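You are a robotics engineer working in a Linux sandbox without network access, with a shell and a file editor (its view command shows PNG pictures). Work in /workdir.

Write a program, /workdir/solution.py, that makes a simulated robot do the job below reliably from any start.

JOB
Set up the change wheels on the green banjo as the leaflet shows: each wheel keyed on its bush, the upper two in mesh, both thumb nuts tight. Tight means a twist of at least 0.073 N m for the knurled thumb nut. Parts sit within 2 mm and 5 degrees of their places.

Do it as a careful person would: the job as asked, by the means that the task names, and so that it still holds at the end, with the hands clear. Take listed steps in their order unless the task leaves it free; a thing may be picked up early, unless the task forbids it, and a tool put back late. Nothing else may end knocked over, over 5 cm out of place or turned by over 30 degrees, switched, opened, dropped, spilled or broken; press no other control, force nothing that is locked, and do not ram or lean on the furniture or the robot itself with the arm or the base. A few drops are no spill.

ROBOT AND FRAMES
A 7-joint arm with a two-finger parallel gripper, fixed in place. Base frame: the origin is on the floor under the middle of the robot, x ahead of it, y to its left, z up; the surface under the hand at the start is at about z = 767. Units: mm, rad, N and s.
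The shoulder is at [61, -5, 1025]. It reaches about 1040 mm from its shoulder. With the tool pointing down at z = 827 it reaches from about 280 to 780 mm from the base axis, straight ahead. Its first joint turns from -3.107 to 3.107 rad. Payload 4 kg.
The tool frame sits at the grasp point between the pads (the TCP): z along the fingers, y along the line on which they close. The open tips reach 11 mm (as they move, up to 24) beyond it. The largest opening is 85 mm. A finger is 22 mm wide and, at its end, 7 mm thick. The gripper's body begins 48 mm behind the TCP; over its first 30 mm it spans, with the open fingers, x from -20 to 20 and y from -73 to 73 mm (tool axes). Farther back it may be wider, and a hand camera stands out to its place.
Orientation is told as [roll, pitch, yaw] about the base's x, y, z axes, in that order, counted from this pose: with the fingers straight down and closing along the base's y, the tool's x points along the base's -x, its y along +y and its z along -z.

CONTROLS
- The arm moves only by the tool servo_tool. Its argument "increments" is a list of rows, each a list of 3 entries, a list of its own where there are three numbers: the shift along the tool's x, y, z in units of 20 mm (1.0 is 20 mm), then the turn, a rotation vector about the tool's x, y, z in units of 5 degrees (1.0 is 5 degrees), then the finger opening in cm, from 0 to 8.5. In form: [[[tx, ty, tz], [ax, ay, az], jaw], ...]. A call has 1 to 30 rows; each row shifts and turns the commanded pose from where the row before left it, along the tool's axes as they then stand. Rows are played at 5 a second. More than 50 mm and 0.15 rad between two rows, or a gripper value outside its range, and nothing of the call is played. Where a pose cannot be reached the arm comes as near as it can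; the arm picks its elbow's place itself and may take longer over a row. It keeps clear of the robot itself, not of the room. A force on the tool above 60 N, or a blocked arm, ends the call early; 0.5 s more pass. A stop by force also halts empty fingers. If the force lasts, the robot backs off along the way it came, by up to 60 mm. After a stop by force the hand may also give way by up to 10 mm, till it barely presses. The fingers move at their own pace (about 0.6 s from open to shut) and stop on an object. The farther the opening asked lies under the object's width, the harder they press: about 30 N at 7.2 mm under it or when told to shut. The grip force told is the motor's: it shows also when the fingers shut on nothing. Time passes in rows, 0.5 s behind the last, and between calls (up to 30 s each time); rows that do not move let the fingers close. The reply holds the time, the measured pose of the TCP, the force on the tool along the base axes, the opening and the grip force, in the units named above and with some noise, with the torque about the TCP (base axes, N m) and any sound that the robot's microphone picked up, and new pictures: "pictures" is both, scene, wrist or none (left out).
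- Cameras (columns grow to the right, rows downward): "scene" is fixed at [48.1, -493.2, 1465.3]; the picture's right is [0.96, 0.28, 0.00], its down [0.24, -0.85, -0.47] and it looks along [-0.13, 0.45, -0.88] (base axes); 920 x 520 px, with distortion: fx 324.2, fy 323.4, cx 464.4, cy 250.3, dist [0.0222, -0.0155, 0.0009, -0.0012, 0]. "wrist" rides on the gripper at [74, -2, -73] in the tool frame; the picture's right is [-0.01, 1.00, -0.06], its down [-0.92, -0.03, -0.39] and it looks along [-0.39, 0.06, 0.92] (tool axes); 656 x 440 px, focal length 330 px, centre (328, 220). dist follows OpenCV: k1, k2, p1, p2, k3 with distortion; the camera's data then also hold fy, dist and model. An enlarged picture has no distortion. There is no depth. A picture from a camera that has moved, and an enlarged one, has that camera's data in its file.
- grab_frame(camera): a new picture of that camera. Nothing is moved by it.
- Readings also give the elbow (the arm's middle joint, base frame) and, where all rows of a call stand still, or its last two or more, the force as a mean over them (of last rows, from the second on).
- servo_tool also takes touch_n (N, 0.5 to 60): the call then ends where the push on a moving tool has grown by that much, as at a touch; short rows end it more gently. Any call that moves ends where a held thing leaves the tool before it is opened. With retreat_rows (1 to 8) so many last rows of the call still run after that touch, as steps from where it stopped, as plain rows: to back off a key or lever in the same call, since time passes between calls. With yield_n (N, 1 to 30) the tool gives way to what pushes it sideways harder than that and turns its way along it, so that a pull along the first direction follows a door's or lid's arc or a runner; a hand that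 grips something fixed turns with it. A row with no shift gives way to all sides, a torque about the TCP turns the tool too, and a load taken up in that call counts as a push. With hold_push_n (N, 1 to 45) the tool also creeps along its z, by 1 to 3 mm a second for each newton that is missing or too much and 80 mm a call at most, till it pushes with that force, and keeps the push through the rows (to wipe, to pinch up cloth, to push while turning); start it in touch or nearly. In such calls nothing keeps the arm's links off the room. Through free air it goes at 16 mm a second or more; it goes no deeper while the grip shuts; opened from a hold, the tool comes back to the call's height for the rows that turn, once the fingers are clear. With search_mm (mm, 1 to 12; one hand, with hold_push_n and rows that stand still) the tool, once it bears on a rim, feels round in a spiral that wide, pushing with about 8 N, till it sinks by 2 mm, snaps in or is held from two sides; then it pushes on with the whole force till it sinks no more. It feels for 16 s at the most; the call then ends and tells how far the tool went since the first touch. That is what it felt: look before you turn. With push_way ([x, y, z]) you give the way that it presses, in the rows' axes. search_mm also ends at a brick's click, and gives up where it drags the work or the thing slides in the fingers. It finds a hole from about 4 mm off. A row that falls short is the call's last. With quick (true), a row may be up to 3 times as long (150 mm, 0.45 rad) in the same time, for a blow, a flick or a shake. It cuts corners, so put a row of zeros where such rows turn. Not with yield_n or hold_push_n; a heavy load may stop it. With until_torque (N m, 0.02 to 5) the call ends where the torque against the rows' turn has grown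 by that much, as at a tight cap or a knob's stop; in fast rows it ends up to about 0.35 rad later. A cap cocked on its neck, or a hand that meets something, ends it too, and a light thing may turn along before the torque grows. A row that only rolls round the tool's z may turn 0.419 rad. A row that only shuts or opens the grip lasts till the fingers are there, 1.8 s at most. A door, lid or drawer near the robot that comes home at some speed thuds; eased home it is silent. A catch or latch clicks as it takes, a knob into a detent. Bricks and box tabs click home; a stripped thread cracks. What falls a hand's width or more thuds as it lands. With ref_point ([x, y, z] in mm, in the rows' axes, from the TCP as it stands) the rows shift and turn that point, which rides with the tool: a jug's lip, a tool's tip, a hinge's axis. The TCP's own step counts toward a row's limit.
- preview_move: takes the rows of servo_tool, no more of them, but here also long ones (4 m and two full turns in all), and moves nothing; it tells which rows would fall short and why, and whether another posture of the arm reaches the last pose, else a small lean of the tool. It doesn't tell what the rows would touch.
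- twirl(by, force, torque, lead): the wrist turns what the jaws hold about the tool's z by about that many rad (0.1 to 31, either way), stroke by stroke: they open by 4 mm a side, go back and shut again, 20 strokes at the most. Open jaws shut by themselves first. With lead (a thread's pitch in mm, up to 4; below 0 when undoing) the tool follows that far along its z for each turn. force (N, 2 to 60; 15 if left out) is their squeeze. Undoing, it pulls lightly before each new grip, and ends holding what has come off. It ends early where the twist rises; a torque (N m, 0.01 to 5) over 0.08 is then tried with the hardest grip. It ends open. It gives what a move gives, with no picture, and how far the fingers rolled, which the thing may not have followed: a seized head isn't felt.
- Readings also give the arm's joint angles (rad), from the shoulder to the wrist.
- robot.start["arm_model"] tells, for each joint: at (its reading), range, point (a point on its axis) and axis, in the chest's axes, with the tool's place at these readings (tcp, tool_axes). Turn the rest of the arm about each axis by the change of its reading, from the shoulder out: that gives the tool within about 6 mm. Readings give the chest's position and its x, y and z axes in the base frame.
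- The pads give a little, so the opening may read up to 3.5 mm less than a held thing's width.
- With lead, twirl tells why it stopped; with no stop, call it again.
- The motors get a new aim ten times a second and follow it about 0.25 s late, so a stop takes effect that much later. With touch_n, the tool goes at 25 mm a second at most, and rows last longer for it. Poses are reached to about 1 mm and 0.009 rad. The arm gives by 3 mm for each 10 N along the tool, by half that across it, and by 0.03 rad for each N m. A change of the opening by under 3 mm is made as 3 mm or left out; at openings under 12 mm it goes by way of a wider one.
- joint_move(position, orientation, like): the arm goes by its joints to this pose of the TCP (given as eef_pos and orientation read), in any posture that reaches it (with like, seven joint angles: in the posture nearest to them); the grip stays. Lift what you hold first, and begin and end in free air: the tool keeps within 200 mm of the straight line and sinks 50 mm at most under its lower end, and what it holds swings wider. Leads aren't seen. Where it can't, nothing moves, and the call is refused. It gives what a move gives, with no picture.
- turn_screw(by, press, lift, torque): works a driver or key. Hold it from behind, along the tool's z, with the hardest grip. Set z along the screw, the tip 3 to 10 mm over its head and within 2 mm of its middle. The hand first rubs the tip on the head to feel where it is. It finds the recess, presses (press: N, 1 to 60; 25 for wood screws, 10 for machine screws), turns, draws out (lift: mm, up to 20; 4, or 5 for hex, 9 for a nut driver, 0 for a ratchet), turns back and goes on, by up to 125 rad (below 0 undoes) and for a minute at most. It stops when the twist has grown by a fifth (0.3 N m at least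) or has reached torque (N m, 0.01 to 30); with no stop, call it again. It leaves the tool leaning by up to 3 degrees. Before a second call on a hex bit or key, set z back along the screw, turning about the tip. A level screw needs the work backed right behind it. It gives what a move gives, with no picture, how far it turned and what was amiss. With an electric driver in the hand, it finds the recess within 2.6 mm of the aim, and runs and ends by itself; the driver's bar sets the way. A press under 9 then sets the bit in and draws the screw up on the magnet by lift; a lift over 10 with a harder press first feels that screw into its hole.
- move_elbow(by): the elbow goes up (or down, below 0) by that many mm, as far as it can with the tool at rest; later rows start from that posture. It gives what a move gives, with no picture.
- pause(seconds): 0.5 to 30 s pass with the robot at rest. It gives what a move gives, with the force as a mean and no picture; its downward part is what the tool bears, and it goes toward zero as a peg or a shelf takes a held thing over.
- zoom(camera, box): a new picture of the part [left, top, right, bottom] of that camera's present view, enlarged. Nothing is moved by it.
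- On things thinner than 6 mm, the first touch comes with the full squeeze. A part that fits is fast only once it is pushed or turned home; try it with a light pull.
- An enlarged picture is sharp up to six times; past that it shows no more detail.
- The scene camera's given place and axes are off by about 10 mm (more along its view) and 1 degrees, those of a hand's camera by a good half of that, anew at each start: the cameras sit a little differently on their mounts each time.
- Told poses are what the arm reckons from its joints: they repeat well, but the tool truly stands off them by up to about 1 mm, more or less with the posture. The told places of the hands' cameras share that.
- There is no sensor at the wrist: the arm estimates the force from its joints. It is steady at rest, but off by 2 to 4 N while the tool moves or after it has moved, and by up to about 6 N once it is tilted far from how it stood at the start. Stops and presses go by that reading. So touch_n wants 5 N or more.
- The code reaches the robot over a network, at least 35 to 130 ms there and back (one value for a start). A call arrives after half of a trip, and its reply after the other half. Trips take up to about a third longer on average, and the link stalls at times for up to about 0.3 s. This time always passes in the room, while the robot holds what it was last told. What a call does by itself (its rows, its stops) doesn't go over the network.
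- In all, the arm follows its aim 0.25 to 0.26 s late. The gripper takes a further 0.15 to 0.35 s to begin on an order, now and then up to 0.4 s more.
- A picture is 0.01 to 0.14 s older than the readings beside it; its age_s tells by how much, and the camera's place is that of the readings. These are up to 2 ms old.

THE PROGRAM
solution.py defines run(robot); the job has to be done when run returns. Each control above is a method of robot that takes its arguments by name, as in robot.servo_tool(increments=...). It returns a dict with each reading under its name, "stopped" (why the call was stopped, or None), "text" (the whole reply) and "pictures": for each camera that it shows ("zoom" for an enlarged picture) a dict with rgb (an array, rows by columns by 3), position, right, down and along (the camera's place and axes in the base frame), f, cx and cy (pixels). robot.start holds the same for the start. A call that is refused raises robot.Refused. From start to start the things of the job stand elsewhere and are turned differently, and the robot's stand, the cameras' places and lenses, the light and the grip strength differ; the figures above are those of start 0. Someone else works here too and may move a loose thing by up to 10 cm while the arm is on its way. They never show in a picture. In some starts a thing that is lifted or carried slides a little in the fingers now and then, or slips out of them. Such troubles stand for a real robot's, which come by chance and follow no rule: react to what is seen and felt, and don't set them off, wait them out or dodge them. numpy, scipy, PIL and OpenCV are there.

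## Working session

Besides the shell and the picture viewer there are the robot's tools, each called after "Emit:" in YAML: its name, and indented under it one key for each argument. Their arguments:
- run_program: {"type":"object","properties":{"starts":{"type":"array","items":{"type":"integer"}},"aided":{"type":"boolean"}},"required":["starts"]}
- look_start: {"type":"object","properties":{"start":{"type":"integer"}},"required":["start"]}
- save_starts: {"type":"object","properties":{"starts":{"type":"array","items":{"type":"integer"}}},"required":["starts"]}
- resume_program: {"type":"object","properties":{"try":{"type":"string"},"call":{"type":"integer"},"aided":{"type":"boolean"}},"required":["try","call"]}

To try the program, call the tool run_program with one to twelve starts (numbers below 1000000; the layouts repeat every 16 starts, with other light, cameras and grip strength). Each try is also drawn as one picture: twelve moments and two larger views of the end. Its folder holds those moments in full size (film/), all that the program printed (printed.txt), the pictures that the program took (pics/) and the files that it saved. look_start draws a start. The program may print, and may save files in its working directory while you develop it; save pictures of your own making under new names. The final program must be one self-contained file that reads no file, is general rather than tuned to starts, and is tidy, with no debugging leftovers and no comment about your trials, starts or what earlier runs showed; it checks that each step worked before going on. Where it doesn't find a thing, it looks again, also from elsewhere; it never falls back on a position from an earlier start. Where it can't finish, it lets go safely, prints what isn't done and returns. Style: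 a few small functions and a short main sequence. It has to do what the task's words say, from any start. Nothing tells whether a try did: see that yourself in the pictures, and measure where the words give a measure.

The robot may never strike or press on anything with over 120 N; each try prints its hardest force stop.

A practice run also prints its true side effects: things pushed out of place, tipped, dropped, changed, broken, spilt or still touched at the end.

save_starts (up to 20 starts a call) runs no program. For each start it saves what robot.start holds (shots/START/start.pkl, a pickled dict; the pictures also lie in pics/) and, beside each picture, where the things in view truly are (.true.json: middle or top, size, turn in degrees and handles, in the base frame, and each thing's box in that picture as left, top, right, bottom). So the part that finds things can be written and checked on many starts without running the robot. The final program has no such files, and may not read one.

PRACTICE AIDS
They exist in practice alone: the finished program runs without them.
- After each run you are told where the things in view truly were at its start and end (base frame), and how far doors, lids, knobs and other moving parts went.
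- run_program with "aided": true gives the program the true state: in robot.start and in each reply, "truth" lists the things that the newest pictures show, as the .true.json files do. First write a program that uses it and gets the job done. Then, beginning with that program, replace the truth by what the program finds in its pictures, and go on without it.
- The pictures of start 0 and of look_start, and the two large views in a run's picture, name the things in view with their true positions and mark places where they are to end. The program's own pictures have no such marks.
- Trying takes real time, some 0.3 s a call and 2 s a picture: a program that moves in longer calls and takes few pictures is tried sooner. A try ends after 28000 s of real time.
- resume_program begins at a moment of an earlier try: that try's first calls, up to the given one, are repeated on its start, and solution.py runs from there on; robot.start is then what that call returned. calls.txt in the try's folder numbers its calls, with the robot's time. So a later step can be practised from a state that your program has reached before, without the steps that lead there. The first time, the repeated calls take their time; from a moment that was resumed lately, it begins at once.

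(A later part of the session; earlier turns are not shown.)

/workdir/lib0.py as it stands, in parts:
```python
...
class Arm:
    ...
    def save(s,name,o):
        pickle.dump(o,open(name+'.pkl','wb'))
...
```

```bash
cd /workdir && sed -n 1,140p solution.py
```

```text
"""Set up the change wheels on the banjo as the leaflet shows.

Lengths are in mm and angles in rad. Poses are 4 x 4 matrices in the base frame. The sizes of
the parts are nominal ones; the kit's true scale is measured on the banjo.
"""
import itertools
from contextlib import suppress
from dataclasses import dataclass, replace
from functools import cached_property, lru_cache

import cv2
import numpy as np
from scipy import ndimage
from scipy.optimize import least_squares
from scipy.spatial import KDTree
from scipy.spatial.transform import Rotation

TAU = 2 * np.pi
UP = np.array([0.0, 0.0, 1.0])
FINGERS_DOWN = np.diag([-1.0, 1.0, -1.0])
SHOULDER = np.array([60.0, 0.0, 1025.0])


class Setback(Exception):
    """A step has not worked, and may be tried again."""


class Missing(Exception):
    """A part has not turned up in a full search of the bench."""


# ---------------------------------------------------------------- geometry

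def turn(vector):
    return Rotation.from_rotvec(vector).as_matrix()


def turn_vector(axes):
    return Rotation.from_matrix(axes).as_rotvec()


def pose(position, axes=np.eye(3)):
    return np.block([[axes, np.reshape(position, (3, 1))], [np.zeros(3), 1.0]])


def apply(frame, points):
    return np.asarray(points) @ frame[:3, :3].T + frame[:3, 3]


def shifted(frame, shift):
    return pose(frame[:3, 3] + shift, frame[:3, :3])


def rolled(frame, angle):
    return frame @ pose([0, 0, 0], turn(angle * UP))


def offset(a, b):
    """The distance and the angle between two poses."""
    step = np.linalg.inv(a) @ b
    return np.linalg.norm(step[:3, 3]), np.linalg.norm(turn_vector(step[:3, :3]))


def unit(vectors):
    return vectors / (np.linalg.norm(vectors, axis=-1, keepdims=True) + 1e-9)


def heading(angle):
    return np.stack([np.cos(angle), np.sin(angle), np.zeros_like(angle)], axis=-1)


def angle_of(vector):
    return np.arctan2(vector[1], vector[0])


def wrap(angle, period=TAU):
    return (angle + period / 2) % period - period / 2


def bearing(point):
    return angle_of(point - SHOULDER)


def apart(a, b):
    """The level distance between points."""
    return np.linalg.norm((a - b)[..., :2], axis=-1)


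def polar(angle, radius, height):
    return SHOULDER * [1, 1, 0] + radius * heading(angle) + height * UP


def grid(xs, ys, zs):
    return np.stack(np.meshgrid(xs, ys, zs), axis=-1).reshape(-1, 3).astype(float)


def tool_axes(yaw, lean=0.0):
    """Fingers down and the camera looking along yaw; a positive lean raises the camera."""
    return Rotation.from_euler("ZY", [yaw, lean]).as_matrix() @ FINGERS_DOWN


def tool_yaw(tool):
    return angle_of(tool[:3, 1]) - TAU / 4


def tip_reach(opening):
    """How far the fingertips stand out beyond the TCP."""
    return np.interp(opening, [0, 20, 35, 50, 65, 75, 85], [24, 24.2, 23.3, 21, 17.6, 14.5, 10.8])


def finger_boxes(opening):
    """Opposite corners of the boxes that hold one finger, in the tool's frame."""
    gap, tip = opening / 2, tip_reach(opening)
    return np.array([[[-11, gap, tip - 38], [11, gap + 7.5, tip]],
                     [[-9, gap + 6, tip - 38], [9, gap + 12, tip - 4]],
                     [[-9, gap + 6, tip - 38], [9, gap + 16, tip - 12]],
                     [[-20, 0.9 * gap, -48], [20, gap + 32, tip - 36]]])


# ---------------------------------------------------------------- pictures

def told_camera(picture):
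    return pose(picture["position"], np.stack([picture[k] for k in ("right", "down", "along")], 1))


class View:
    """A picture of the hand camera, with the tool's pose and opening at that moment."""

    def __init__(self, picture, hand):
        self.rgb, self.f = picture["rgb"], picture["f"]
        self.middle = np.array([picture["cx"], picture["cy"]]) - 0.5
        self.hand, self.tool, self.opening = hand, hand.tool, hand.width

    @property
    def camera(self):
        return self.tool @ self.hand.mount

    @property
    def eye(self):
        return self.camera[:3, 3]
```

View /workdir/my/a.png

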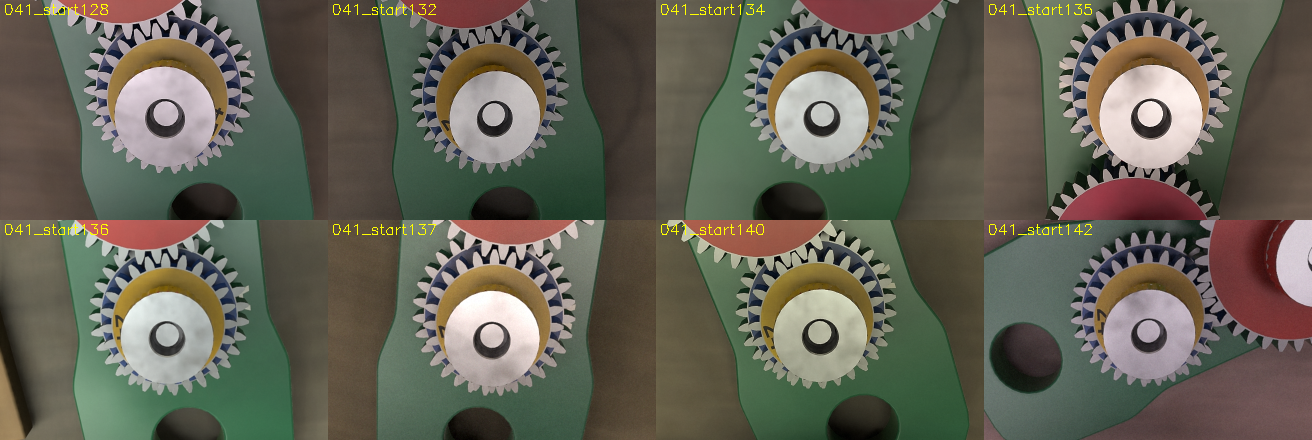

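```bash
cd /workdir && ls -d */ && ls -d runs/* 2>/dev/null | tail -20; find . -name printed.txt -newer final_v1.py | head -30; tail -150 solution.py
```

```text
my/
pics/
runs/
shots/
src/
src_034/
start0/
runs/038_start110
runs/038_start97
runs/038_start99
runs/039_start106
runs/040_start113
runs/040_start114
runs/040_start115
runs/040_start117
runs/040_start122
runs/040_start123
runs/040_start125
runs/040_start127
runs/041_start128
runs/041_start132
runs/041_start134
runs/041_start135
runs/041_start136
runs/041_start137
runs/041_start140
runs/041_start142
./runs/040_start117/printed.txt
./runs/041_start132/printed.txt
./runs/040_start115/printed.txt
./runs/041_start140/printed.txt
./runs/040_start125/printed.txt
./runs/041_start142/printed.txt
./runs/041_start134/printed.txt
./runs/040_start122/printed.txt
./runs/041_start137/printed.txt
./runs/041_start136/printed.txt
./runs/040_start127/printed.txt
./runs/040_start123/printed.txt
./runs/040_start114/printed.txt
./runs/040_start113/printed.txt
./runs/041_start128/printed.txt
./runs/041_start135/printed.txt
    hand, stack, meshes = bench.hand, bench.stacks[index], shape is WHEELS[36]
    seat = seat_on(stack, shape, height, stack[:2][-1].key)
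    if bench.suspects:
        with suppress(Setback):
            return confirm(bench, stack, seat)
    if meshes:
        line_up_teeth(bench)
    key, axes = fetch(bench, [seat] if shape.teeth else turned_copies(seat, 12))
    if shape.teeth:
        bush = check_on(bench, stack, 1, axes)
        key = meshing_key(check_on(bench, bench.stacks[A], -1, axes), bush) if meshes else bush.key
    else:
        check_on(bench, stack, -1, axes)
    seat = seat_on(stack, shape, height, key)
    stroke = ((BUSH if shape.teeth else STUD).height - height) * bench.scale
    bench.suspects = [seat.centre + stroke * UP]
    bring_over(hand, seat, stroke + 3)
    slide_home(hand, seat)
    let_go(hand)
    return confirm(bench, stack, seat)


# ---------------------------------------------------------------- tightening

def look_at_top(bench, stack, **leeway):
    return check_on(bench, stack, -1, tool_axes(bearing(stack[0].foot) + TAU / 2), **leeway)


def look_at_nut(bench, stack):
    bench.hand.jaw = open_for(stack[-1])
    return look_at_top(bench, stack, depths=(-2, 1, 4, 7))


def banjo_heading(bench):
    a, b = (look_at_top(bench, stack, reach=12).foot for stack in bench.stacks)
    return angle_of(b - a)


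def reach_nut(bench, stack):
    """Centre the open fingers on the nut's head."""
    nut = look_at_nut(bench, stack)
    reach_down(bench, shifted(grasp_pose(nut, tool_axes(tool_yaw(bench.hand.aim))), 2 * UP))


def turn_nut(bench, stack, angle, torque):
    """Turn the nut by up to the angle; True if its twist has risen to the torque."""
    reach_nut(bench, stack)
    return bench.hand.twirl(by=angle, torque=torque, lead=THREAD_PITCH * bench.scale)


def nip_up(bench, stack, angle):
    """Give the nut a slow last turn, pressing down lightly to hold the banjo on the bench."""
    hand = bench.hand
    reach_nut(bench, stack)
    hand.grip(0)
    hand.move(shifted(hand.aim, -5 * UP))
    hand.play([rolled(hand.aim, roll) for roll in np.arange(0, angle + 0.01, 0.02)])
    let_go(hand)


def run_down(bench, index):
    """Spin the nut down till its twist begins to rise."""
    stack = bench.stacks[index]
    if not any(turn_nut(bench, stack, 20, 0.4 * TIGHT) for _ in range(8)):
        raise Setback("the thumb nut does not run down")
    if look_at_nut(bench, stack).foot[2] > stack[0].on_axis(BUSH.height)[2] + 4:
        raise Setback("the thumb nut binds before it is down")


def tighten(bench, index):
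    """Make short turns till the nut holds against the full twist or takes the banjo along."""
    stack, before = bench.stacks[index], banjo_heading(bench)
    for _ in range(8):
        if turn_nut(bench, stack, 0.1, 1.5 * TIGHT):
            return nip_up(bench, stack, 0.08)
        if wrap(before - banjo_heading(bench)) > 0.08:
            return nip_up(bench, stack, 0.24)
    raise Setback("the thumb nut would not go tight")


# ---------------------------------------------------------------- the job

STEPS = (("finding the banjo", Bench.explore),
         ("bush on stud A", fit, A, BUSH, 0),
         ("bush on stud B", fit, B, BUSH, 0),
         ("30 tooth wheel on stud A", fit, A, WHEELS[30], 2.5),
         ("20 tooth wheel on stud B", fit, B, WHEELS[20], 2.5),
         ("24 tooth wheel on stud A", fit, A, WHEELS[24], 12.5),
         ("36 tooth wheel on stud B, in mesh", fit, B, WHEELS[36], 12.5),
         ("thumb nut on stud A", fit, A, NUT, 32),
         ("thumb nut A down", run_down, A),
         ("thumb nut A tight", tighten, A),
         ("thumb nut on stud B", fit, B, NUT, 32),
         ("thumb nut B down", run_down, B),
         ("thumb nut B tight", tighten, B))


def withdraw(bench):
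    """Take the hand straight up, and then high and toward the base."""
    hand = bench.hand
    hand.move(shifted(bench.above(hand.aim), 20 * UP), rest=0)
    high = polar(bearing(hand.aim[:3, 3]), 430, bench.table + 220)
    hand.move(pose(high, tool_axes(tool_yaw(hand.aim))))


def stand_back(bench):
    """Lay down what is still in the fingers and take the open hand clear of the work."""
    hand = bench.hand
    if hand.held and hand.width > 10:
        set_down(bench)
    elif hand.jaw == 0:
        let_go(hand)
    withdraw(bench)


def recover(bench):
    """Get back into the plain posture with empty fingers, and see how things lie now."""
    bench.mishaps.append(bench.hand.aim)
    with suppress(Setback):
        stand_back(bench)
    bench.hand.unwind(polar(bearing(bench.hand.aim[:3, 3]), 430, bench.table + 220))
    if bench.hand.held:
        stand_back(bench)
    if bench.relief:
        bench.survey()


def carry_out(bench, name, step, *details):
    """Do one step, starting it afresh after a setback; False if it will not work."""
    for attempt in range(18):
        try:
            if attempt:
                recover(bench)
            step(bench, *details)
            return True
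        except (Setback, bench.hand.robot.Refused) as trouble:
            print(f"Setback at {name}: {trouble}")
        except Missing as trouble:
            print(f"Giving up at {name}: {trouble}")
            break
    return False


def run(robot):
    bench, left = Bench(Hand(robot)), list(STEPS)
    while left and carry_out(bench, *left[0]):
        left.pop(0)
    with suppress(Setback, robot.Refused):
        stand_back(bench)
    print("Not done: " + "; ".join(step[0] for step in left) if left else "The wheels are set up.")
```

```bash
cd /workdir && for d in runs/040_* runs/041_*; do echo "== $d"; cat $d/printed.txt; done; ls runs/041_start135
```

```text
== runs/040_start113
Setback at bush on stud A: stopped in row 4: the held thing left the tool; the commanded pose is now the measured one
Setback at 20 tooth wheel on stud B: the 20 tooth wheel met something above its seat
Setback at 24 tooth wheel on stud A: stopped in row 13: the held thing left the tool; the commanded pose is now the measured one
The wheels are set up.
== runs/040_start114
The wheels are set up.
== runs/040_start115
The wheels are set up.
== runs/040_start117
The wheels are set up.
== runs/040_start122
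The wheels are set up.
== runs/040_start123
The wheels are set up.
== runs/040_start125
The wheels are set up.
== runs/040_start127
The wheels are set up.
== runs/041_start128
Setback at 30 tooth wheel on stud A: stopped in row 4: the held thing left the tool; the commanded pose is now the measured one
Setback at 24 tooth wheel on stud A: stopped in row 22: the held thing left the tool; the commanded pose is now the measured one
Setback at 36 tooth wheel on stud B, in mesh: stopped in row 4: the held thing left the tool; the commanded pose is now the measured one
Setback at 36 tooth wheel on stud B, in mesh: stopped in row 15: the held thing left the tool; the commanded pose is now the measured one
Setback at thumb nut on stud A: stopped in row 7: the held thing left the tool; the commanded pose is now the measured one
The wheels are set up.
== runs/041_start132
The wheels are set up.
== runs/041_start134
Setback at thumb nut on stud B: the fingers have missed the thumb nut
The wheels are set up.
== runs/041_start135
The wheels are set up.
== runs/041_start136
The wheels are set up.
== runs/041_start137
Setback at thumb nut on stud B: the fingers have missed the thumb nut
The wheels are set up.
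== runs/041_start140
Setback at bush on stud B: the fingers met something on their way down
The wheels are set up.
== runs/041_start142
Setback at 24 tooth wheel on stud A: stopped in row 4: the held thing left the tool; the commanded pose is now the measured one
The wheels are set up.
calls.txt
film
film.png
pics
printed.txt
solution.py
```

```bash
cd /workdir && python - <<'E'
import glob
from PIL import Image, ImageDraw
fs=sorted(glob.glob('runs/041_start135/pics/*.png'))[-24:]
W=Image.new('RGB',(328*4,220*6))
for i,f in enumerate(fs):
    im=Image.open(f).convert('RGB').resize((328,220)); ImageDraw.Draw(im).text((3,3),f.split('/')[-1],fill=(255,255,0))
    W.paste(im,(328*(i%4),220*(i//4)))
W.save('my/s135.png')
E
```

```text
(no output)
```

View /workdir/my/s135.png

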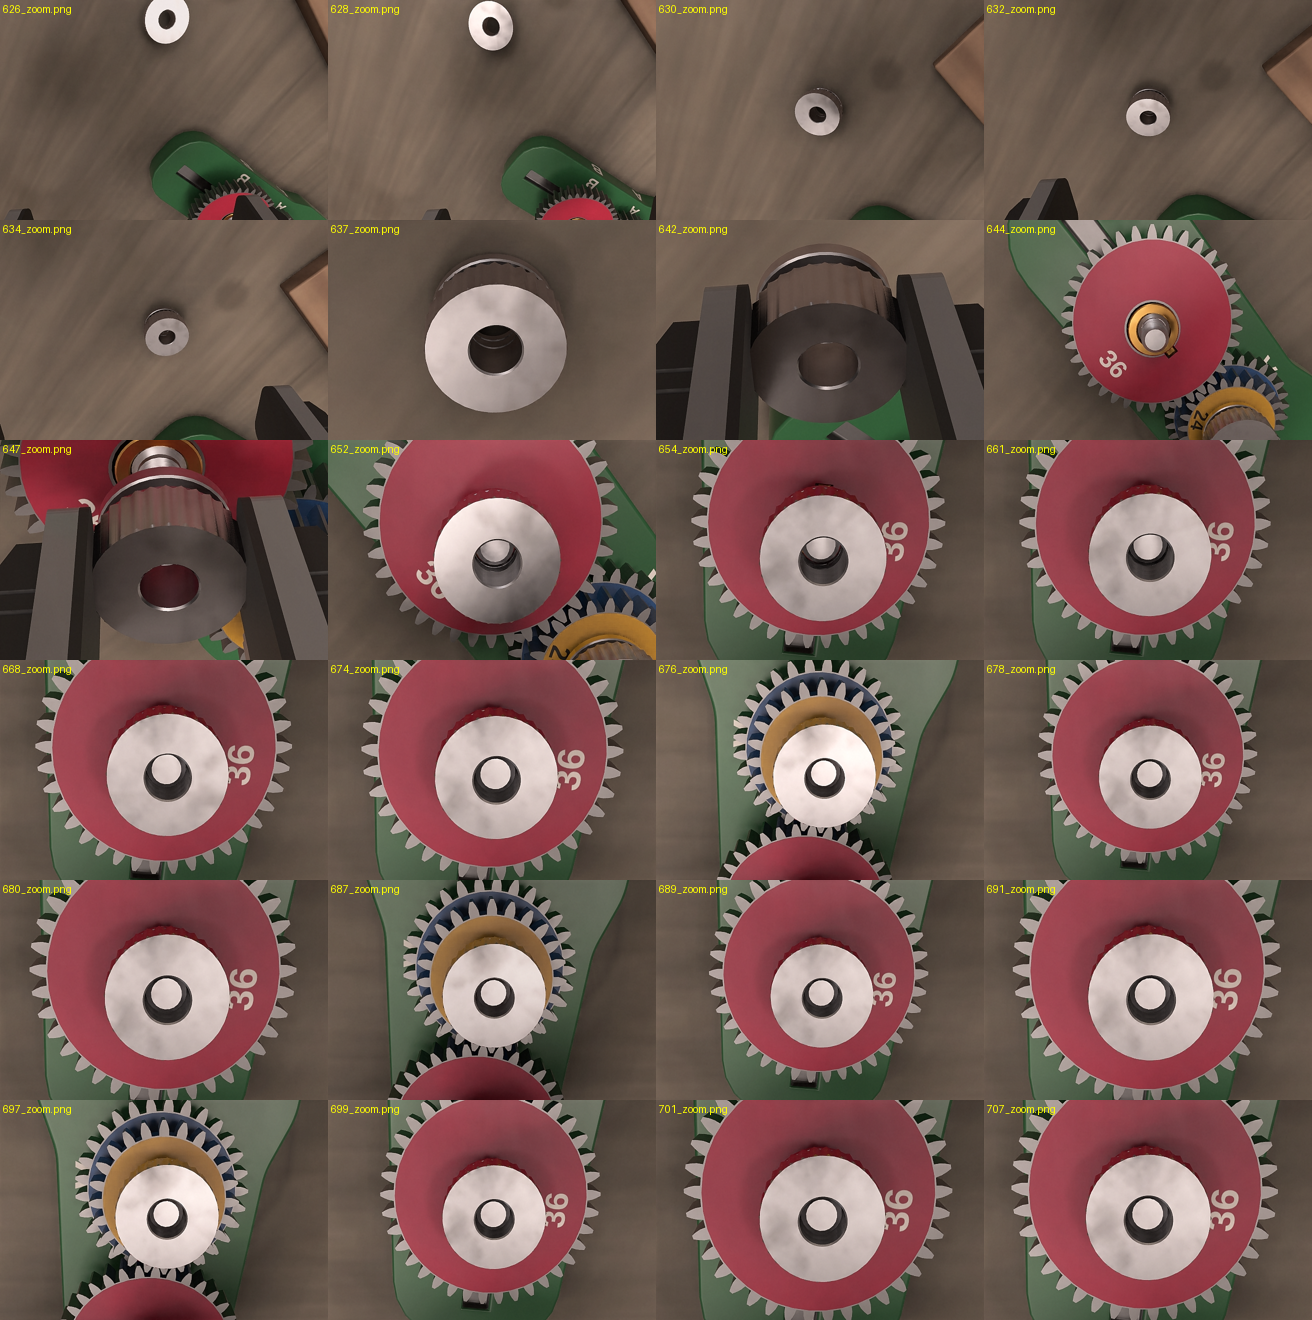

